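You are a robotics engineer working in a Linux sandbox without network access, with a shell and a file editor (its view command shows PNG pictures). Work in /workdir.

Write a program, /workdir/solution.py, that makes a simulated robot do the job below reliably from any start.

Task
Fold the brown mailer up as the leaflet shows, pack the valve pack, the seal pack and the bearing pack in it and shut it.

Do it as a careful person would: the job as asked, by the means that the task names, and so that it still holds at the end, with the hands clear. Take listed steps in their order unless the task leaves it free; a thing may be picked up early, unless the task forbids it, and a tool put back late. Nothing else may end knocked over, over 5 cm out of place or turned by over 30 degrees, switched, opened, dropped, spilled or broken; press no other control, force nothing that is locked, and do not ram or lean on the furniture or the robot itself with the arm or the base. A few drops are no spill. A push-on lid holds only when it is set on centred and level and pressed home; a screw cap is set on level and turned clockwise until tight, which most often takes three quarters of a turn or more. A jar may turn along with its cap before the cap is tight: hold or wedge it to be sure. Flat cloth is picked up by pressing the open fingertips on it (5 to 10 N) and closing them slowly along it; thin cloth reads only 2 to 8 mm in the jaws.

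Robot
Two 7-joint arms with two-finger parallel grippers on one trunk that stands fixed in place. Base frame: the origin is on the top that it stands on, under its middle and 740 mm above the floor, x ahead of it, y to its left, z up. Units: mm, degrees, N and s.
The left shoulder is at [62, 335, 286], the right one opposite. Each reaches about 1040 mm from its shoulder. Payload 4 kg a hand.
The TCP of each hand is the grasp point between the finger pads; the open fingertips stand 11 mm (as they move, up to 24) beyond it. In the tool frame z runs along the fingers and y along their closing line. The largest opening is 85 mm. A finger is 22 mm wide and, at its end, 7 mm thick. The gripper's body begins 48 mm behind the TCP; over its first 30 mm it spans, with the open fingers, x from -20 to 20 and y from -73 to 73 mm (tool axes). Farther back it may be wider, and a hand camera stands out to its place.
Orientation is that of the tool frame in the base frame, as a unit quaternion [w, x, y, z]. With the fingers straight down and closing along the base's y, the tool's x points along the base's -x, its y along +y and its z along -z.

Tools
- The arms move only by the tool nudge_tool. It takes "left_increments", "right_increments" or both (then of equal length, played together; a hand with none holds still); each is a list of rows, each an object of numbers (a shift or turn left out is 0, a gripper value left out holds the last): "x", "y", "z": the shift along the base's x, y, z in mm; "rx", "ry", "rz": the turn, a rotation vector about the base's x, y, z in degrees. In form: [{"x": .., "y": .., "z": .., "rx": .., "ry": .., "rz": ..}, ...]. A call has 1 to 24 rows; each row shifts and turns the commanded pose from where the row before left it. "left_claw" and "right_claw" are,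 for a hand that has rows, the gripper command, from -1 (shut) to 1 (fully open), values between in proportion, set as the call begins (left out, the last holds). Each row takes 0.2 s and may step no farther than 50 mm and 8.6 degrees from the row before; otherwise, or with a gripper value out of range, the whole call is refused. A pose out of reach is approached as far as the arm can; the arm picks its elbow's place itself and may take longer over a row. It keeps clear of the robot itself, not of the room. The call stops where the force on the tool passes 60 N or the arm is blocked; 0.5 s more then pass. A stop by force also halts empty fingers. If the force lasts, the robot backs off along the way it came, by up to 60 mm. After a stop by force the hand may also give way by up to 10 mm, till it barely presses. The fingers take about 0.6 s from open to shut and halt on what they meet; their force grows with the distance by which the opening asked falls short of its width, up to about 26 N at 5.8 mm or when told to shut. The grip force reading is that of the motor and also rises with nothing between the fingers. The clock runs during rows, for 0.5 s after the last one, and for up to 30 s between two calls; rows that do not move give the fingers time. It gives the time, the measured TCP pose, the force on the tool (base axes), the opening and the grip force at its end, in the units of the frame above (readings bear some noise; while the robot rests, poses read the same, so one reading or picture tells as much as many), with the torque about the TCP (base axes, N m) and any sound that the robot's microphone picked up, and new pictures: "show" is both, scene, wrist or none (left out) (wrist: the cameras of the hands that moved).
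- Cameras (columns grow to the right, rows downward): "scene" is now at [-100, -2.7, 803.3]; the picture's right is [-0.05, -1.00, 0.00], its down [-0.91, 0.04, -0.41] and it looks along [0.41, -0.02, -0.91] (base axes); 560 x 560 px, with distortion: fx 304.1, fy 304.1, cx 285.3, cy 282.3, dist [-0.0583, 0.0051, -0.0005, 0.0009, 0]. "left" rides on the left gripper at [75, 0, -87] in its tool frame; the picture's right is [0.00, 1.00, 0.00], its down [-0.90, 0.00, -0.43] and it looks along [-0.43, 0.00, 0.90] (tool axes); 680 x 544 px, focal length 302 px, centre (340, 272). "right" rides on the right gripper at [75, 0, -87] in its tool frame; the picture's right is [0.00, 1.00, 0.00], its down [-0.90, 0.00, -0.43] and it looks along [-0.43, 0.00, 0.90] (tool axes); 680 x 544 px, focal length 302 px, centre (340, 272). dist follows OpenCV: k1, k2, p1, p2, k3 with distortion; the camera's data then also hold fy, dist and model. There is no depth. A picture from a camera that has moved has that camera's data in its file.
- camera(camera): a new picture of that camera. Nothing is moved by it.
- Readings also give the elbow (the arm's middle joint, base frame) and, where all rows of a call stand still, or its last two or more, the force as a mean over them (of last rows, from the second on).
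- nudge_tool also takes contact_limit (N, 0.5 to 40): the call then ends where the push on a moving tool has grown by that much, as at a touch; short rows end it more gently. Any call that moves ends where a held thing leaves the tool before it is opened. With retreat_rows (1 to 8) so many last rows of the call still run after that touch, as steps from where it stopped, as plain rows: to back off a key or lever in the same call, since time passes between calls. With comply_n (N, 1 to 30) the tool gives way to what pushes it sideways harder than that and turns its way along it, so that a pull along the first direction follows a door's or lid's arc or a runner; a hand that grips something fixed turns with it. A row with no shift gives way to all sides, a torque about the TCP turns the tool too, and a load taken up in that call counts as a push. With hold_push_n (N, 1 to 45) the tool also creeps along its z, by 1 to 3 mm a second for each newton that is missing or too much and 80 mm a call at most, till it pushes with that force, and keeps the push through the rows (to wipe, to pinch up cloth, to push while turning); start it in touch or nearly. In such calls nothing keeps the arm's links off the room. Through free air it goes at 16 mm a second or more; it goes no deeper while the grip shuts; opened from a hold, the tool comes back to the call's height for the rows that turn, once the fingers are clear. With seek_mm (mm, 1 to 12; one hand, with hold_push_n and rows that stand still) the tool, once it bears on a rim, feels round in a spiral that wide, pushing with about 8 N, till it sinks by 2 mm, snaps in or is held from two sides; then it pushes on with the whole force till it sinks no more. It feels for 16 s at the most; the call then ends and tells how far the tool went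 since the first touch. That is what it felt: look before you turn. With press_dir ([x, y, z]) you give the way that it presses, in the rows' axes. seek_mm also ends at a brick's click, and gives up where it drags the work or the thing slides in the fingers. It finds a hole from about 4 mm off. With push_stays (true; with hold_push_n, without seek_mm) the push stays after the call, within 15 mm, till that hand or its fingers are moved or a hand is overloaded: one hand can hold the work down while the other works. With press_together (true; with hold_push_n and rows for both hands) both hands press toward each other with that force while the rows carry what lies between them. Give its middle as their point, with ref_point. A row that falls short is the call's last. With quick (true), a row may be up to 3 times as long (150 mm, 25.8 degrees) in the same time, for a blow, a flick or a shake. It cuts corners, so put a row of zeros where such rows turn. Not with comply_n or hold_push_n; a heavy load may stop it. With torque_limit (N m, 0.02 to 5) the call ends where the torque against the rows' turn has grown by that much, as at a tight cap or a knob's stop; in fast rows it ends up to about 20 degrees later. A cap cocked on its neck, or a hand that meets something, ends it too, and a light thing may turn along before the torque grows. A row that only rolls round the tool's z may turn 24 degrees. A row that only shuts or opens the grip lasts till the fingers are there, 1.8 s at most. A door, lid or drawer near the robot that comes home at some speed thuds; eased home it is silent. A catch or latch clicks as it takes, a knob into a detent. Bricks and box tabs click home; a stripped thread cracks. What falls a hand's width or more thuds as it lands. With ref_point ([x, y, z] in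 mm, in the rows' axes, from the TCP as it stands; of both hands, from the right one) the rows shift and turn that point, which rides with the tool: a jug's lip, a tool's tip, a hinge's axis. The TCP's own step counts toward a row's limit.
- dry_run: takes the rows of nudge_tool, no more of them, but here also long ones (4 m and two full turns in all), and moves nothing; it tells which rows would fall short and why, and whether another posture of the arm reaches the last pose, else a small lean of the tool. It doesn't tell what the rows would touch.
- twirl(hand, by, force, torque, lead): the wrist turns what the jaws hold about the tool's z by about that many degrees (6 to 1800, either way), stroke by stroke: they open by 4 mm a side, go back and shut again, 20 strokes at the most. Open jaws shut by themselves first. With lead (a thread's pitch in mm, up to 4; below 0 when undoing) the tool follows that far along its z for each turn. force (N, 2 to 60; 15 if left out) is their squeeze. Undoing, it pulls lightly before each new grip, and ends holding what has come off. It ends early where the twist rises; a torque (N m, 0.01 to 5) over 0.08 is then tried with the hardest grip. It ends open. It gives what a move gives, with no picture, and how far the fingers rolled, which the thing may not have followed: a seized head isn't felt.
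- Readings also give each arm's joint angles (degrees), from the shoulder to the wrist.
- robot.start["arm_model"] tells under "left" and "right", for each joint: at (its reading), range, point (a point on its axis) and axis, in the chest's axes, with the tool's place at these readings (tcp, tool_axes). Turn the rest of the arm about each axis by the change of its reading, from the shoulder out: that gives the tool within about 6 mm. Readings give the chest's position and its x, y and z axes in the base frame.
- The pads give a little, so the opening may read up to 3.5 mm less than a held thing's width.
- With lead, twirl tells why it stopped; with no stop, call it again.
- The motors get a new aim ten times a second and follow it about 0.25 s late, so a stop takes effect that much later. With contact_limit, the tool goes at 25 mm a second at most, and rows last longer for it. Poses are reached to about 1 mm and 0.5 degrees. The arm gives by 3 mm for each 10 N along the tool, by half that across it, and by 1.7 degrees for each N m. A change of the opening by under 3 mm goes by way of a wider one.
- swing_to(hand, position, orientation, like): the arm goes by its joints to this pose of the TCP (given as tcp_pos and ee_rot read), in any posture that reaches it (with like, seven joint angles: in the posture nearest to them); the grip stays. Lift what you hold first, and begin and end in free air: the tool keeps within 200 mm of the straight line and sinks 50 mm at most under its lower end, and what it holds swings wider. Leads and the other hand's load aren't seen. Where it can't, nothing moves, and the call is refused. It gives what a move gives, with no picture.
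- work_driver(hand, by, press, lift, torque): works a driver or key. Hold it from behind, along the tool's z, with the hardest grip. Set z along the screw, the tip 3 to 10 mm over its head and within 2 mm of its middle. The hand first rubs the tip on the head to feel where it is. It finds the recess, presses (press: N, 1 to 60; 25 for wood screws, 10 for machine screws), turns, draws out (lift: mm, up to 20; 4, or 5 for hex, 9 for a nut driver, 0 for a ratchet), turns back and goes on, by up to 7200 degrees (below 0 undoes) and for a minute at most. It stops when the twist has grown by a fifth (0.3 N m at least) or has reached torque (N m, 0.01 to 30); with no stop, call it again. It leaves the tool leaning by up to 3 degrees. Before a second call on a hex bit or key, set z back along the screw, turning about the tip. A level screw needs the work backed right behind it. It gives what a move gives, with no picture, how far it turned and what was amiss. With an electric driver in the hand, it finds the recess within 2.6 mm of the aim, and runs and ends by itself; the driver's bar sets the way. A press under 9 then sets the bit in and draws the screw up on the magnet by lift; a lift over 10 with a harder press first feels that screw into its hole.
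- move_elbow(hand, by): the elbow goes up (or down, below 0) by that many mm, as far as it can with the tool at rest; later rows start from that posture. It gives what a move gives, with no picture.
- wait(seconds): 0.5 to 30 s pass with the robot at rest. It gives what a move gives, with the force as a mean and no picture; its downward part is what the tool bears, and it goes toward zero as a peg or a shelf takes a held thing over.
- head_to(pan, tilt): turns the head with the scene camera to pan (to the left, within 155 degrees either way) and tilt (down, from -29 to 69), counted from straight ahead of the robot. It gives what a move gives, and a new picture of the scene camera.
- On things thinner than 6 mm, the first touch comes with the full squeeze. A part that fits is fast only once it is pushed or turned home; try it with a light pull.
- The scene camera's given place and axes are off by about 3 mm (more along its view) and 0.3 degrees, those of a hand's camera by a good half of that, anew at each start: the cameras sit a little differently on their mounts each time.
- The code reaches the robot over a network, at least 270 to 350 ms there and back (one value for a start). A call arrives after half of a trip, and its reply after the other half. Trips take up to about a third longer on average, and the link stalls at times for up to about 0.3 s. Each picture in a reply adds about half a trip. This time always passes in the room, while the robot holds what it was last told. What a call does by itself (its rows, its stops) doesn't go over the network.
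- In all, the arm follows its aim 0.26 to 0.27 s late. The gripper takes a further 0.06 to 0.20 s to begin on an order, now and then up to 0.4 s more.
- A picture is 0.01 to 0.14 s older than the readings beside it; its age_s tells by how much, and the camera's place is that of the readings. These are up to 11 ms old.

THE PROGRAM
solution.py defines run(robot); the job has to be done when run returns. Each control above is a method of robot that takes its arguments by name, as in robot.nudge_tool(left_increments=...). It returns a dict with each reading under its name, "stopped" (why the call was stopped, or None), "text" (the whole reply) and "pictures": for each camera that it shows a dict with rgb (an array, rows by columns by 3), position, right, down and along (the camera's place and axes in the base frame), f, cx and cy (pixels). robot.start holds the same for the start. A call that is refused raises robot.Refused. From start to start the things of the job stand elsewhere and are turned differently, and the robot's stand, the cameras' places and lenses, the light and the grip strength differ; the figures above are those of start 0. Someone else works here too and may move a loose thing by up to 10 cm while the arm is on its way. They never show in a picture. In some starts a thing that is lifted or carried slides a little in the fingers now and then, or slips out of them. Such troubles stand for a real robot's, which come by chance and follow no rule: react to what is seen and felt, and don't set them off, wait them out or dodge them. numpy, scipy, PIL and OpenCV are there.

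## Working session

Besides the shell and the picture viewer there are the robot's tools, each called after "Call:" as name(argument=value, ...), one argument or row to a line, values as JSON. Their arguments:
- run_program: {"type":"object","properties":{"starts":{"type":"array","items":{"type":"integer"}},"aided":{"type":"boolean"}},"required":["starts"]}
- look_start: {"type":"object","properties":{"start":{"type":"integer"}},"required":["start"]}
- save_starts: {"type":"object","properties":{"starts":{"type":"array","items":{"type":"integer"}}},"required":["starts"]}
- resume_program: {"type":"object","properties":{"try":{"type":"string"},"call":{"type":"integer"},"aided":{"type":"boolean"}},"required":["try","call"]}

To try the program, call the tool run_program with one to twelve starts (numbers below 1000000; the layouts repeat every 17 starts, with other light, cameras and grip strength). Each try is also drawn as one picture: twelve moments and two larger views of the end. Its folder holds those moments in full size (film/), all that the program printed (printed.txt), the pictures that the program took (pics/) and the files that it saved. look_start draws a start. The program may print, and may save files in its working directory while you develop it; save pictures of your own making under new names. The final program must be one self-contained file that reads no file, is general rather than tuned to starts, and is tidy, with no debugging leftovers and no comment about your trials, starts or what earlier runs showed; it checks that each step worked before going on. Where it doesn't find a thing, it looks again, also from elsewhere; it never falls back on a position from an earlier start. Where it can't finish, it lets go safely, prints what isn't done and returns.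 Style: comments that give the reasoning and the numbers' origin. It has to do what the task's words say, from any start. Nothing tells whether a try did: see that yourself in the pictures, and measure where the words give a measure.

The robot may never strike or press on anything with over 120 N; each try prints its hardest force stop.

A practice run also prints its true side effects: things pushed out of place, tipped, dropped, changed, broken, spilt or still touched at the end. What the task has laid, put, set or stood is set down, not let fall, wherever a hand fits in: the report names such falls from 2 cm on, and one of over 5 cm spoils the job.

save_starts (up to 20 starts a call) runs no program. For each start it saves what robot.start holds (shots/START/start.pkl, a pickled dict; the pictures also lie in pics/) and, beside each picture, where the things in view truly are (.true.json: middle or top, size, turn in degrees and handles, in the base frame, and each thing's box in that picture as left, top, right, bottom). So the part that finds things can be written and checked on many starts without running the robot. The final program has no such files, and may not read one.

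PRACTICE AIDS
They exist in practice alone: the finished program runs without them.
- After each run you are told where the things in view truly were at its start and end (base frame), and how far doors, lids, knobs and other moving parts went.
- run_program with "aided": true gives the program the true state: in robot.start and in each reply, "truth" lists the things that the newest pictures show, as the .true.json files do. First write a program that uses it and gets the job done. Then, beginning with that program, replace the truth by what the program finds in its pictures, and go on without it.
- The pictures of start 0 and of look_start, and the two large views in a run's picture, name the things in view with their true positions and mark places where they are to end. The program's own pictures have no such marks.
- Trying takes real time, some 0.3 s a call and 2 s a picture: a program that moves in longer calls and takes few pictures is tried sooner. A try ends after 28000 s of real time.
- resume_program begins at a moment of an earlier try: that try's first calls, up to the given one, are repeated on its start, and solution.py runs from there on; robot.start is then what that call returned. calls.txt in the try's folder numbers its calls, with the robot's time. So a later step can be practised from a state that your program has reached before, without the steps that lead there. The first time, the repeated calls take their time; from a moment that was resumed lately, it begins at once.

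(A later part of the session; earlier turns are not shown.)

```bash
cd /workdir && wc -l dev/*.py && cat dev/core.py
```

```text
   37 dev/base0.py
   65 dev/base1.py
  342 dev/core.py
   54 dev/dbg.py
   33 dev/e1.py
   15 dev/e2.py
   10 dev/e3.py
   19 dev/grip.py
  303 dev/job.py
   42 dev/kin.py
   25 dev/lay.py
   61 dev/mock.py
  295 dev/plans.py
   21 dev/rect.py
  262 dev/rig.py
   19 dev/t1.py
    9 dev/t2.py
   16 dev/t3.py
   14 dev/t4.py
   12 dev/t5.py
   12 dev/t6.py
   20 dev/top.py
 1686 total
import collections
import functools
import itertools
import re

import cv2
import numpy as np
from scipy.spatial.distance import cdist
from scipy.spatial.transform import Rotation

HANDS = ("left", "right")
OTHER = {"left": "right", "right": "left"}
U, V, W = np.eye(3)


# ---------------------------------------------------------------- geometry

def sin(deg):
    return np.sin(np.radians(deg))


def cos(deg):
    return np.cos(np.radians(deg))


def unit(v):
    v = np.asarray(v, float)
    return v / np.linalg.norm(v)


def turn(axis, deg):
    """Rotation matrix about a unit axis (Rodrigues)."""
    x, y, z = axis
    k = np.array([[0, -z, y], [z, 0, -x], [-y, x, 0]], float)
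    return np.eye(3) + sin(deg) * k + (1 - cos(deg)) * k @ k


def frame(z, x):
    """Tool axes with the fingers along z and the camera's side toward x."""
    z = unit(z)
    x = unit(np.asarray(x, float) - z * (z @ x))
    return np.column_stack([x, np.cross(z, x), z])


def heading(deg):
    return np.array([cos(deg), sin(deg), 0.0])


def wrap(deg):
    return (deg + 180) % 360 - 180


def between(a, b, t):
    """The pose (place, axes) at share t of the way from pose a to pose b."""
    step = Rotation.from_matrix(b[1] @ a[1].T).as_rotvec()
    return a[0] + t * (b[0] - a[0]), Rotation.from_rotvec(t * step).as_matrix() @ a[1]


def shifted(pose, shift):
    return pose[0] + shift, pose[1]


def drawn(pose, mm):
    """The pose drawn back along the fingers."""
    return pose[0] - mm * pose[1][:, 2], pose[1]


def stack(poses):
    return np.array([p[0] for p in poses]), np.array([p[1] for p in poses])


def gap(a, b):
    """Shift (mm) and turn (degrees) from pose a to pose b."""
    c = (np.trace(b[1] @ a[1].T) - 1) / 2
    return np.linalg.norm(b[0] - a[0]), np.degrees(np.arccos(np.clip(c, -1, 1)))


def refine(poses, mm, deg):
    """The same path with no step over mm or deg."""
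    out = [poses[0]]
    for a, b in zip(poses, poses[1:]):
        shift, angle = gap(a, b)
        n = int(max(1, np.ceil(shift / mm), np.ceil(angle / deg)))
        out += [between(a, b, k / n) for k in range(1, n)] + [b]
    return out


# -------------------------------------------------------------- the mailer
# Mailer frame: origin under the floor's middle, u along the floor, v toward
# the lid, w up. Outlines are those of the flat blank in mm, measured in
# rectified hand-camera pictures. The card is 3 mm thick and bends about its
# middle layer.

CARD = 3.0
HINGE_W = CARD / 2
FLOOR_U, FLOOR_V = 108.0, 66.5
WALL_U, FRONT_V, BACK_V = 105.3, 129.5, 129.2
OUTER_U, TOP_U, INNER_U = 171.7, 178.0, 239.0
LID_U, LID_V, WING_U, TUCK_V = 97.0, 259.0, 150.7, 315.5


def mirrored(half):
    return half + [(-u, v) for u, v in half[::-1]]


def make_panels():
    """name: (parent, point on the crease, axis that folds it inward, outline).

    The floor's own angle tips the whole mailer about the back wall's crease."""
    panels = {
        "floor": (None, (0, FLOOR_V), -U, mirrored([(FLOOR_U, -FLOOR_V), (FLOOR_U, FLOOR_V)])),
        "front": ("floor", (0, -FLOOR_V), -U, mirrored(
            [(4, -120.3), (8.5, -124), (10, -FRONT_V), (WALL_U, -FRONT_V), (WALL_U, -FLOOR_V)])),
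        "back": ("floor", (0, FLOOR_V), U, mirrored([(WALL_U, FLOOR_V), (WALL_U, BACK_V)])),
        "lid": ("back", (0, BACK_V), U, mirrored([(LID_U, BACK_V), (LID_U, LID_V)])),
        "tuck": ("lid", (0, LID_V), U, mirrored(
            [(92.5, LID_V), (92.5, 298), (90, 306.5), (84, 313), (76, TUCK_V)])),
    }
    ear = [(WALL_U, 70.3), (163.5, 70.3), (167.3, 74), (167.3, 111.5), (143, 124.5), (WALL_U, 127.3)]
    tabs = [(INNER_U, 22.5), (242, 24.5), (242, 45.5), (INNER_U, 47.5)]
    inner = [(INNER_U, 60.7), (TOP_U, 63.2)]
    sides = {
        "front ear": ("front", WALL_U, [(u, -v) for u, v in ear]),
        "back ear": ("back", WALL_U, ear),
        "outer": ("floor", FLOOR_U, [(FLOOR_U, -67.5), (OUTER_U, -67.5), (OUTER_U, 67.5), (FLOOR_U, 67.5)]),
        "top": ("outer", OUTER_U, [(OUTER_U, -63.3), (TOP_U, -63.3), (TOP_U, 63.3), (OUTER_U, 63.3)]),
        "inner": ("top", TOP_U, [(u, -v) for u, v in (tabs + inner)[::-1]] + tabs + inner),
        "wing": ("lid", LID_U, [(LID_U, 131.5), (110, 135), (125, 146), (138, 162), (WING_U, 186),
                                (WING_U, 233.5), (LID_U, 251.5)]),
    }
    for s in (1, -1):
        for name, (parent, at, outline) in sides.items():
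            parent = parent if parent in panels else (parent, s)
            panels[name, s] = (parent, (s * at, 0), -s * V, [(s * u, v) for u, v in outline])
    return panels


def fill(outline, pitch):
    """Points on a flat outline and inside it, about pitch apart, in the middle layer."""
    ring = np.array(outline, np.float32)
    points = [a + (b - a) * t for a, b in zip(ring, np.roll(ring, -1, 0))
              for t in np.arange(0, 1, 1 / np.ceil(np.linalg.norm(b - a) / pitch))]
    low, high = ring.min(0), ring.max(0)
    points += [(u, v) for u in np.arange(low[0], high[0], pitch) for v in np.arange(low[1], high[1], pitch)
               if cv2.pointPolygonTest(ring, (float(u), float(v)), True) > pitch / 2]
    return np.column_stack([np.array(points), np.full(len(points), HINGE_W)])


PANELS = make_panels()
PANEL_POINTS = {name: fill(panel[3], 10) for name, panel in PANELS.items()}


class Mailer:
    """Where the mailer lies and how far each crease is folded (degrees)."""

    def __init__(self, x, y, yaw, folds=None):
        self.x, self.y, self.yaw = x, y, yaw
        self.origin = np.array([x, y, 0.0])
        self.axes = turn(W, yaw)
        self.folds = {name: 0.0 for name in PANELS} | (folds or {})
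        self.placed = {}

    def folded(self, folds):
        return Mailer(self.x, self.y, self.yaw, self.folds | folds)

    def moved(self, x, y, yaw):
        return Mailer(x, y, yaw, self.folds)

    def panel(self, name):
        """Turn and shift that take a point of the flat blank to the mailer frame."""
        if name not in self.placed:
            parent, at, axis, _ = PANELS[name]
            axes, shift = self.panel(parent) if parent else (np.eye(3), np.zeros(3))
            fold, at = turn(axis, self.folds[name]), np.array([*at, HINGE_W])
            self.placed[name] = axes @ fold, shift + axes @ (at - fold @ at)
        return self.placed[name]

    def on(self, name, flat):
        axes, shift = self.panel(name)
        return np.asarray(flat, float) @ axes.T + shift

    def carry(self, name, pose):
        """Where a hand is that grips a panel, given its pose on the flat blank."""
        return self.on(name, pose[0]), self.panel(name)[0] @ pose[1]

    def to_base(self, points):
        return np.asarray(points, float) @ self.axes.T + self.origin

    def from_base(self, points):
        return (np.asarray(points, float) - self.origin) @ self.axes

    def place(self, pose):
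        """A pose of the mailer frame in the base frame."""
        return self.to_base(pose[0]), self.axes @ pose[1]

    def local(self, pose):
        return self.from_base(pose[0]), self.axes.T @ pose[1]

    def points(self, without=()):
        return np.vstack([self.on(n, p) for n, p in PANEL_POINTS.items() if n not in without])


# ---------------------------------------------------------------- the robot

PAD_X, PAD_T = 11.0, 7.0


def reach(opening):
    """How far the fingertips stand beyond the TCP: the pads ride on a 57.5 mm link."""
    return np.sqrt(57.5 ** 2 - (opening / 2 - 5.5) ** 2) - 33.3


TIP = reach(0)


@functools.lru_cache
def hand_boxes(opening):
    """The hand as boxes (middles, half sizes) in the tool frame, measured in pictures of it."""
    y, z, out = opening / 2, reach(opening), opening / 85
    boxes = [(-20, 20, -42, 42, -104, -48), (-38, 38, -38, 38, -160, -103), (-57, -30, -20, 20, -121, -83),
             (62, 101, -22, 22, -117, -80), (35, 85, -46, 46, -175, -135), (35, 70, -8, 8, -128, -100),
             (-43, 43, -43, 43, -330, -160)]
    for x, y0, y1, z0, z1 in [(PAD_X, y, y + PAD_T, z - 37, z), (PAD_X, y, y + 13, z - 40, z - 6),
                              (14, y, y + 22, z - 44, z - 25), (15, y, y + 33, z - 58, z - 42),
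                              (20, y * 0.6, 48 + 28 * out, z - 76, z - 58),
                              (20, 0, 64 + 10 * out, -78 - 15 * out, z - 76)]:
        boxes += [(-x, x, y0, y1, z0, z1), (-x, x, -y1, -y0, z0, z1)]
    boxes = np.array(boxes, float)
    return (boxes[:, ::2] + boxes[:, 1::2]) / 2, (boxes[:, 1::2] - boxes[:, ::2]) / 2


CORNERS = np.array(list(itertools.product((-1, 1), repeat=3)), float)


def hand_corners(pose, opening):
    middles, halves = hand_boxes(opening)
    corners = (middles[:, None] + halves[:, None] * CORNERS).reshape(-1, 3)
    return corners @ np.swapaxes(pose[1], -1, -2) + pose[0][..., None, :]


def near_hand(pose, points):
    local = (points - pose[0]) @ pose[1]
    return local[(np.abs(local - (20, 0, -150)) < (105, 100, 200)).all(1)]


def hand_gap(pose, opening, points):
    """Least distance from the hand to the points, up to 25."""
    middles, halves = hand_boxes(opening)
    beyond = np.abs(near_hand(pose, points)[:, None] - middles) - halves
    return (np.linalg.norm(np.maximum(beyond, 0), axis=2) + np.minimum(beyond.max(2), 0)).min(initial=25.0)


def hand_overlap(pose, opening, points, way):
    """How far the hand has to go along a way to be clear of the points that are in it or just ahead."""
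    middles, halves = hand_boxes(opening)
    way = -way @ pose[1] + 1e-9
    offset = middles - near_hand(pose, points)[:, None]
    enter = ((offset - halves * np.sign(way)) / way).max(2)
    leave = ((offset + halves * np.sign(way)) / way).min(2)
    return leave[enter < np.minimum(leave, 20)].max(initial=0.0)


class Arm:
    """One arm as a shoulder, elbow and wrist with the elbow kept up; good to a few degrees.

    Its methods take one pose or arrays of them."""

    def __init__(self, start, hand):
        model = start["arm_model"][hand]
        chest, origin = np.array(start["chest axes"]).T, np.array(start["chest position"])
        point = np.array(model["point"]) @ chest.T + origin
        self.shoulder = np.array([*point[0, :2], point[1, 2]])
        self.upper = np.linalg.norm(point[3] - point[1])
        self.fore = np.linalg.norm(point[5] - point[3])
        self.tool = np.linalg.norm(np.array(model["tcp"]) - model["point"][5])
        self.limits = np.array(model["range"], float)
        # The two arms are mirror images, so their roll joints count opposite ways.
        sense = np.sign(model["axis"][0][2])
        self.signs = np.array([sense, 1, -sense, 1, -sense, 1, -sense])

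    def joints(self, pose):
        """Joint angles for a TCP pose; out of reach, those of the straight arm."""
        place, axes = pose
        way = place - self.tool * axes[..., 2] - self.shoulder
        far = np.linalg.norm(way, axis=-1)
        bend = np.arccos(np.clip((far ** 2 - self.upper ** 2 - self.fore ** 2) / (2 * self.upper * self.fore), -1, 1))
        swing = np.arctan2(way[..., 1], way[..., 0])
        lean = np.arccos(way[..., 2] / far) - np.arctan2(self.fore * np.sin(bend), self.upper + self.fore * np.cos(bend))
        x, y, z = np.moveaxis(axes, -2, 0)
        s, c, sf, cf = (f(a)[..., None] for a in (swing, lean + bend) for f in (np.sin, np.cos))
        under, across, along = cf * (c * x + s * y) - sf * z, c * y - s * x, sf * (c * x + s * y) + cf * z
        return self.signs * np.degrees(np.stack(
            [swing, lean, 0 * lean, bend, np.arctan2(across[..., 2], under[..., 2]),
             np.arccos(np.clip(along[..., 2], -1, 1)), np.arctan2(-along[..., 1], along[..., 0])], -1))

    def pose(self, joints):
        q = joints * self.signs
        upper = Rotation.from_euler("ZY", q[..., :2], degrees=True).as_matrix()
        fore = Rotation.from_euler("ZY", q[..., :2] + q[..., 2:4] * (0, 1), degrees=True).as_matrix()
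        axes = fore @ Rotation.from_euler("ZYZ", q[..., 4:] + (0, 0, 180), degrees=True).as_matrix()
        return self.shoulder + self.upper * upper[..., 2] + self.fore * fore[..., 2] + self.tool * axes[..., 2], axes

    def slack(self, q):
        """Way left to the nearest joint limit or to a straight elbow or wrist, roughly in mm at the hand."""
        limits = np.minimum(q - self.limits[:, 0], self.limits[:, 1] - q) * (3, 3, 3, 5, 3, 3, 1.5)
        slack = np.minimum(limits.min(-1), np.minimum(2 * (q[..., 3] - 25), 3 * (q[..., 5] - 8)))
        # Along a path, a roll joint that jumps by half a turn has run through its end stop.
        if q.ndim > 1:
            slack[..., 1:][np.abs(np.diff(q, axis=-2)).max(-1) > 150] = -100
        return slack

    def balls(self, pose, q, opening):
        """The whole arm as balls (x, y, z, radius), from its foot to the fingers."""
        place, axes = pose
        swing, lean = q[..., 0] * self.signs[0], q[..., 1]
        elbow = self.shoulder + self.upper * np.stack([sin(lean) * cos(swing), sin(lean) * sin(swing), cos(lean)], -1)
        chain = [self.shoulder * (1, 1, 0.1) + 0 * place, self.shoulder + 0 * place, elbow,
                 place - self.tool * axes[..., 2], place - 150 * axes[..., 2]]
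        links = [a + (b - a) * k / n for a, b, n in zip(chain, chain[1:], (5, 8, 7, 5)) for k in range(n)]
        y, z = opening / 2, reach(opening)
        hand = np.array([(0, 0, -150, 42), (0, 0, -120, 42), (0, 0, -75, 32), (-44, 0, -102, 26),
                         (82, 0, -98, 28), (60, 24, -155, 30), (60, -24, -155, 30)]
                        + [(0, s * a, b, r) for s in (1, -1) for a, b, r in
                           [(48 + y / 4, -68, 24), (y + 16, z - 52, 21), (y + 6, z - 26, 14), (y + 4, z - 8, 13)]])
        middles = np.concatenate([np.stack(links, -2), hand[:, :3] @ np.swapaxes(axes, -1, -2) + place[..., None, :]], -2)
        # The links are 46 mm round; the shoulder's and elbow's housings stand out farther.
        radii = np.array([65 if k in (5, 13) else 46 for k in range(len(links))] + list(hand[:, 3]))
        return np.concatenate([middles, radii[:, None] + 0 * middles[..., :1]], -1)


def ball_gap(arms, other):
    """Gap from each of a stack of ball sets to all the other balls."""
    other = other.reshape(-1, 4)
    apart = (cdist(arms[..., :3].reshape(-1, 3), other[:, :3]) - other[:, 3]).min(1)
    return (apart.reshape(arms.shape[:-1]) - arms[..., 3]).min(-1)


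def post_gap(points):
    """Distance to the head's post: a foot 50 mm round the origin and a rod that leans back."""
    x, y, z = np.moveaxis(points, -1, 0)
    foot = np.sqrt((x - 10) ** 2 + y ** 2 + np.maximum(z - 90, 0) ** 2) - 50
    return np.minimum(foot, np.hypot(x + 15 + z / 12, y) - 28)
```

```bash
cd /workdir && cat dev/rig.py
```

```text
# Roughly how many mm the hand's farthest part moves for a degree of each joint.
JOINT_MM = np.array([8, 9, 0, 8, 5, 5, 2])


class Trouble(Exception):
    """A step did not work and cannot be put right."""


def increments(poses):
    rows = []
    for a, b in zip(poses, poses[1:]):
        values = np.concatenate([b[0] - a[0], Rotation.from_matrix(b[1] @ a[1].T).as_rotvec(degrees=True)])
        rows.append(dict(zip(("x", "y", "z", "rx", "ry", "rz"), values.round(5).tolist())))
    return rows


class Rig:
    """Both arms: keeps their commanded poses, plays paths and plans free moves."""

    def __init__(self, robot):
        self.robot, self.reply = robot, robot.start
        self.arms = {h: Arm(robot.start, h) for h in HANDS}
        self.aim = {h: self.commanded(h) for h in HANDS}
        self.opening = {h: 85.0 for h in HANDS}
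        self.obstacles = [post_gap]
        self.pressing, self.gripping = set(), set()

    # -- readings

    def pose(self, hand):
        w, x, y, z = self.reply[hand + "_ee_rot"]
        return np.array(self.reply[hand + "_tcp_pos"], float), Rotation.from_quat([x, y, z, w]).as_matrix()

    def point(self, hand, part):
        place, axes = self.pose(hand)
        return place + axes @ np.asarray(part, float)

    def force(self, hand):
        return np.array(self.reply[hand + "_contact_force"], float)

    def commanded(self, hand):
        """Where the hand is aimed: a load pushes it back by 0.3 mm a newton along the tool and half that across it."""
        place, axes = self.pose(hand)
        force = self.force(hand) @ axes
        return place - axes @ (force * (0.15, 0.15, 0.3)) * (np.linalg.norm(force) > 3), axes

    def width(self, hand):
        return self.reply[hand + "_gripper_width"]

    def picture(self, camera):
        return self.robot.camera(camera=camera)["pictures"][camera]

    # -- plain moves

    def play(self, paths, grip=None, step=45.0, swivel=8.0, rest=0, **options):
        """Run the hands through their poses side by side. True if something stopped them."""
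        hands = list(paths)
        rows, at = [], {h: self.aim[h] for h in hands}
        for k in range(max(map(len, paths.values()))):
            goal = {h: paths[h][min(k, len(paths[h]) - 1)] for h in hands}
            n = int(max(1, *np.ceil([np.divide(gap(at[h], goal[h]), (step, swivel)).max() - 1e-6 for h in hands])))
            rows += [{h: between(at[h], goal[h], t / n) for h in hands} for t in range(1, n + 1)]
            at = goal
        rows += rows[-1:] * rest
        self.opening.update(grip or {})
        self.pressing -= set(hands)
        claws = {h + "_claw": float(np.clip(mm / 42.5 - 1, -1, 1)) for h, mm in (grip or {}).items()}
        while rows:
            steps = {h: increments([self.aim[h]] + [row[h] for row in rows[:24]]) for h in hands}
            self.reply = self.robot.nudge_tool(**{h + "_increments": steps[h] for h in hands}, **claws, **options)
            why = self.reply["stopped"] or "out of reach" * ("out of reach" in self.reply["text"])
            self.aim.update({h: self.commanded(h) if why or "hold_push_n" in options else rows[:24][-1][h] for h in hands})
            # Card that slips from between open fingers also counts as a held thing that is lost.
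            if "left the tool" in why and not self.gripping & set(hands):
                done = int(re.search(r"row (\d+)", why)[1])
                return bool(rows[done:]) and self.play({h: [row[h] for row in rows[done:]] for h in hands}, **options)
            if why:
                return True
            del rows[:24]
        return False

    def move(self, hand, poses, grip=None, **options):
        return self.play({hand: poses}, None if grip is None else {hand: grip}, **options)

    def press(self, hand, newtons):
        """Press straight down, and keep pressing while the other hand works."""
        self.move(hand, [self.aim[hand]], rest=4, hold_push_n=newtons, push_stays=True, press_dir=[0, 0, -1])
        self.pressing.add(hand)

    def swing(self, hand, pose):
        """Go by the joints to the elbow-up posture that the plans assume."""
        x, y, z, w = Rotation.from_matrix(pose[1]).as_quat().tolist()
        self.reply = self.robot.swing_to(hand=hand, position=pose[0].tolist(), orientation=[w, x, y, z],
                                         like=self.arms[hand].joints(pose).tolist())
        self.aim[hand] = self.pose(hand) if self.reply["stopped"] else pose

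    # -- planning

    def survey(self, hand, path, opening):
        """Room (mm) to the joint limits and the fixed things at each pose of a stacked path, and the arm's balls."""
        arm = self.arms[hand]
        q = arm.joints(path)
        room, balls = arm.slack(q), arm.balls(path, q, opening)
        for obstacle in self.obstacles:
            room = np.minimum(room, (obstacle(balls[..., 6:, :3]) - balls[..., 6:, 3]).min(-1))
        # The hand and its camera against both arms' feet and shoulders.
        for foot in self.arms.values():
            off = balls[..., 20:, :3] - foot.shoulder
            off[..., 2] = np.maximum(off[..., 2], 0)
            room = np.minimum(room, (np.linalg.norm(off, axis=-1) - balls[..., 20:, 3] - 55).min(-1))
        return room, balls

    def margins(self, hand, path, opening, other, cloud):
        """At each pose of a stacked path: room for the arm, and its gaps to the other arm, the cloud and the table."""
        room, balls = self.survey(hand, path, opening)
        return np.column_stack([room, ball_gap(balls, other), [hand_gap(pose, opening, cloud) for pose in zip(*path)],
                                hand_corners(path, opening)[..., 2].min(1)])

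    def free_path(self, hand, start, goal, other, cloud, opening):
        """A way that clears the card, the room and the other arm; None if none is found."""
        arm, ends = self.arms[hand], stack([start, goal])
        at_ends = np.vstack([self.margins(hand, stack([end]), opening, other, cloud) for end in (start, goal)]) - 2.5
        if at_ends[1, 1] < -2.5:
            return None

        def free(path):
            """How many poses in a row are clear. The two ends are given, so less is asked near them."""
            away = np.maximum(cdist(path[0], ends[0]) - 45, 0)
            least = np.minimum((at_ends + 0.15 * away[..., None]).min(1), (10, 15, 15, 35))
            return np.argmin([*(self.margins(hand, path, opening, other, cloud) >= least).all(1), False])

        def way_out(pose, height):
            for mm in (0, 60, 140):
                out = drawn(pose, mm)
                path = refine([pose, out, shifted(out, max(0, height - out[0][2]) * W)], 15, 8)
                if free(stack(path)) == len(path):
                    return path

        def advance(a, b):
            """The clear part of the straight way between two sets of joint angles, and whether that is all of it."""
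            line = np.linspace(a, b, 2 + int(np.abs((b - a) * JOINT_MM).sum() / 25))
            count = 0
            for k in range(0, len(line), 8):
                count += free(arm.pose(line[k:k + 8]))
                if count < min(k + 8, len(line)):
                    break
            return line[:max(count, 1)], count == len(line)

        # As a person would: out, up, across and down.
        for height in (0, 120, 200, 290, 360):
            up, down = way_out(start, height), way_out(goal, height)
            if up and down:
                line, whole = advance(arm.joints(up[-1]), arm.joints(down[-1]))
                if whole:
                    return thin(up + list(zip(*arm.pose(line))) + down[::-1])
        line = detour(arm, *arm.joints(ends), advance)
        return None if line is None else thin([start, *zip(*arm.pose(line)), goal])

    def route(self, goals, cloud, grip):
        """Moves that bring one hand or both through free air to their goals; None if there are none."""
        wide = {h: max(self.opening[h], grip.get(h, 0)) for h in HANDS}
        balls = lambda h, path: self.survey(h, stack(path), wide[h])[1]
        for legs in self.orders(goals):
            at, paths = {h: self.pose(h) for h in HANDS}, []
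            at.update({h: shifted(at[h], 13 * W) for h, _ in legs if h in self.pressing})
            for h, goal in legs:
                path = self.free_path(h, at[h], goal, balls(OTHER[h], [at[OTHER[h]]]), cloud, wide[h])
                if path is None:
                    break
                at[h] = goal
                paths.append((h, path))
            else:
                break
        else:
            return None
        moves = []
        while paths:
            (a, one), *paths = paths
            moves.append({a: one[1:]})
            if paths and paths[0][0] != a:
                b, two = paths[0]
                first, second = balls(a, one), balls(b, two)
                # Start the second arm as early as it stays clear of the first.
                for wait in range(0, len(one), 2):
                    if all(ball_gap(first[min(k, len(one) - 1)], second[min(k - wait, len(two) - 1)]) > 15
                           for k in range(wait + 1, len(one) + 1)):
                        moves[-1][b] = (two[:1] * wait + two)[1:]
                        del paths[0]
                        break
        return moves

    def follow(self, moves, grip):
        for paths in moves:
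            # A pressing hand is aimed 12 mm into the table and would drag the card along: it lifts first.
            for h in self.pressing & set(paths):
                self.move(h, [shifted(self.pose(h), 13 * W)])
                self.aim[h] = self.pose(h)
            if self.play(paths, {h: mm for h, mm in grip.items() if h in paths}):
                raise Trouble("an arm was stopped on its way")
            # In free air the reading is the truth: the next rows then make up for what the arm is off by.
            self.aim.update({h: self.pose(h) for h in paths})

    def orders(self, goals):
        """Orders in which the hands can go: directly, or with one of them drawn back first."""
        yield from itertools.permutations(goals.items())
        for h in HANDS:
            if h not in self.pressing | self.gripping or h in goals:
                rest = [(o, pose) for o, pose in goals.items() if o != h]
                yield [(h, self.parked(h)), *rest, *([(h, goals[h])] if h in goals else [])]

    def parked(self, hand):
        """High up, a hand's length in front of its own shoulder and a little inward."""
        arm = self.arms[hand]
        joints = arm.joints((arm.shoulder * (1, 1, 0) + (260, -60 * np.sign(arm.shoulder[1]), 330), frame(-W, U)))
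        joints[6] = np.clip(arm.joints(self.aim[hand])[6], -100, 100)
        return arm.pose(joints)


def detour(arm, start, goal, advance):
    """Joint angles round what is in the way: random trees grow from both ends till they meet, then corners are cut."""
    dice = np.random.default_rng(0)
    trees = [[[start]], [[goal]]]

    def grow(tree, aim):
        way = min(tree, key=lambda way: np.abs((way[-1] - aim) * JOINT_MM).sum())
        line, whole = advance(way[-1], aim)
        if len(line) > 1:
            tree.append(way + [line[-1]])
        return way + [line[-1]], whole

    for k in range(300):
        own, far = trees[k % 2], trees[1 - k % 2]
        place, axes = arm.pose(own[dice.integers(len(own))][-1])
        swivel = Rotation.from_rotvec(dice.normal(0, dice.uniform(0, 0.4), 3)).as_matrix()
        place = place + dice.normal(0, 110, 3) + max(300 - place[2], 0) * W * dice.uniform(0, 1.2)
        count = len(own)
        out, _ = grow(own, arm.joints((place, swivel @ axes)))
        if len(own) == count:
            continue
        back, whole = grow(far, out[-1])
        if whole:
            corners = (out + back[::-1])[::1 if k % 2 == 0 else -1]
            lines = []
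            while len(corners) > 1:
                n = next((n for n in range(len(corners) - 1, 1, -1) if advance(corners[0], corners[n])[1]), 1)
                lines.append(np.linspace(corners[0], corners[n], 30))
                corners = corners[n:]
            return np.vstack(lines)


def thin(path):
    """Drop poses from a fine path so that the rest are about one full row apart."""
    out, last = [path[0]], 0
    for k in range(1, len(path) - 1):
        shift, angle = gap(out[-1], path[k + 1])
        extra = sum(gap(a, b)[0] for a, b in zip(path[last:k + 1], path[last + 1:])) - shift
        if shift > 45 or angle > 8 or extra > 3:
            out.append(path[k])
            last = k
    return out + [path[-1]]
```

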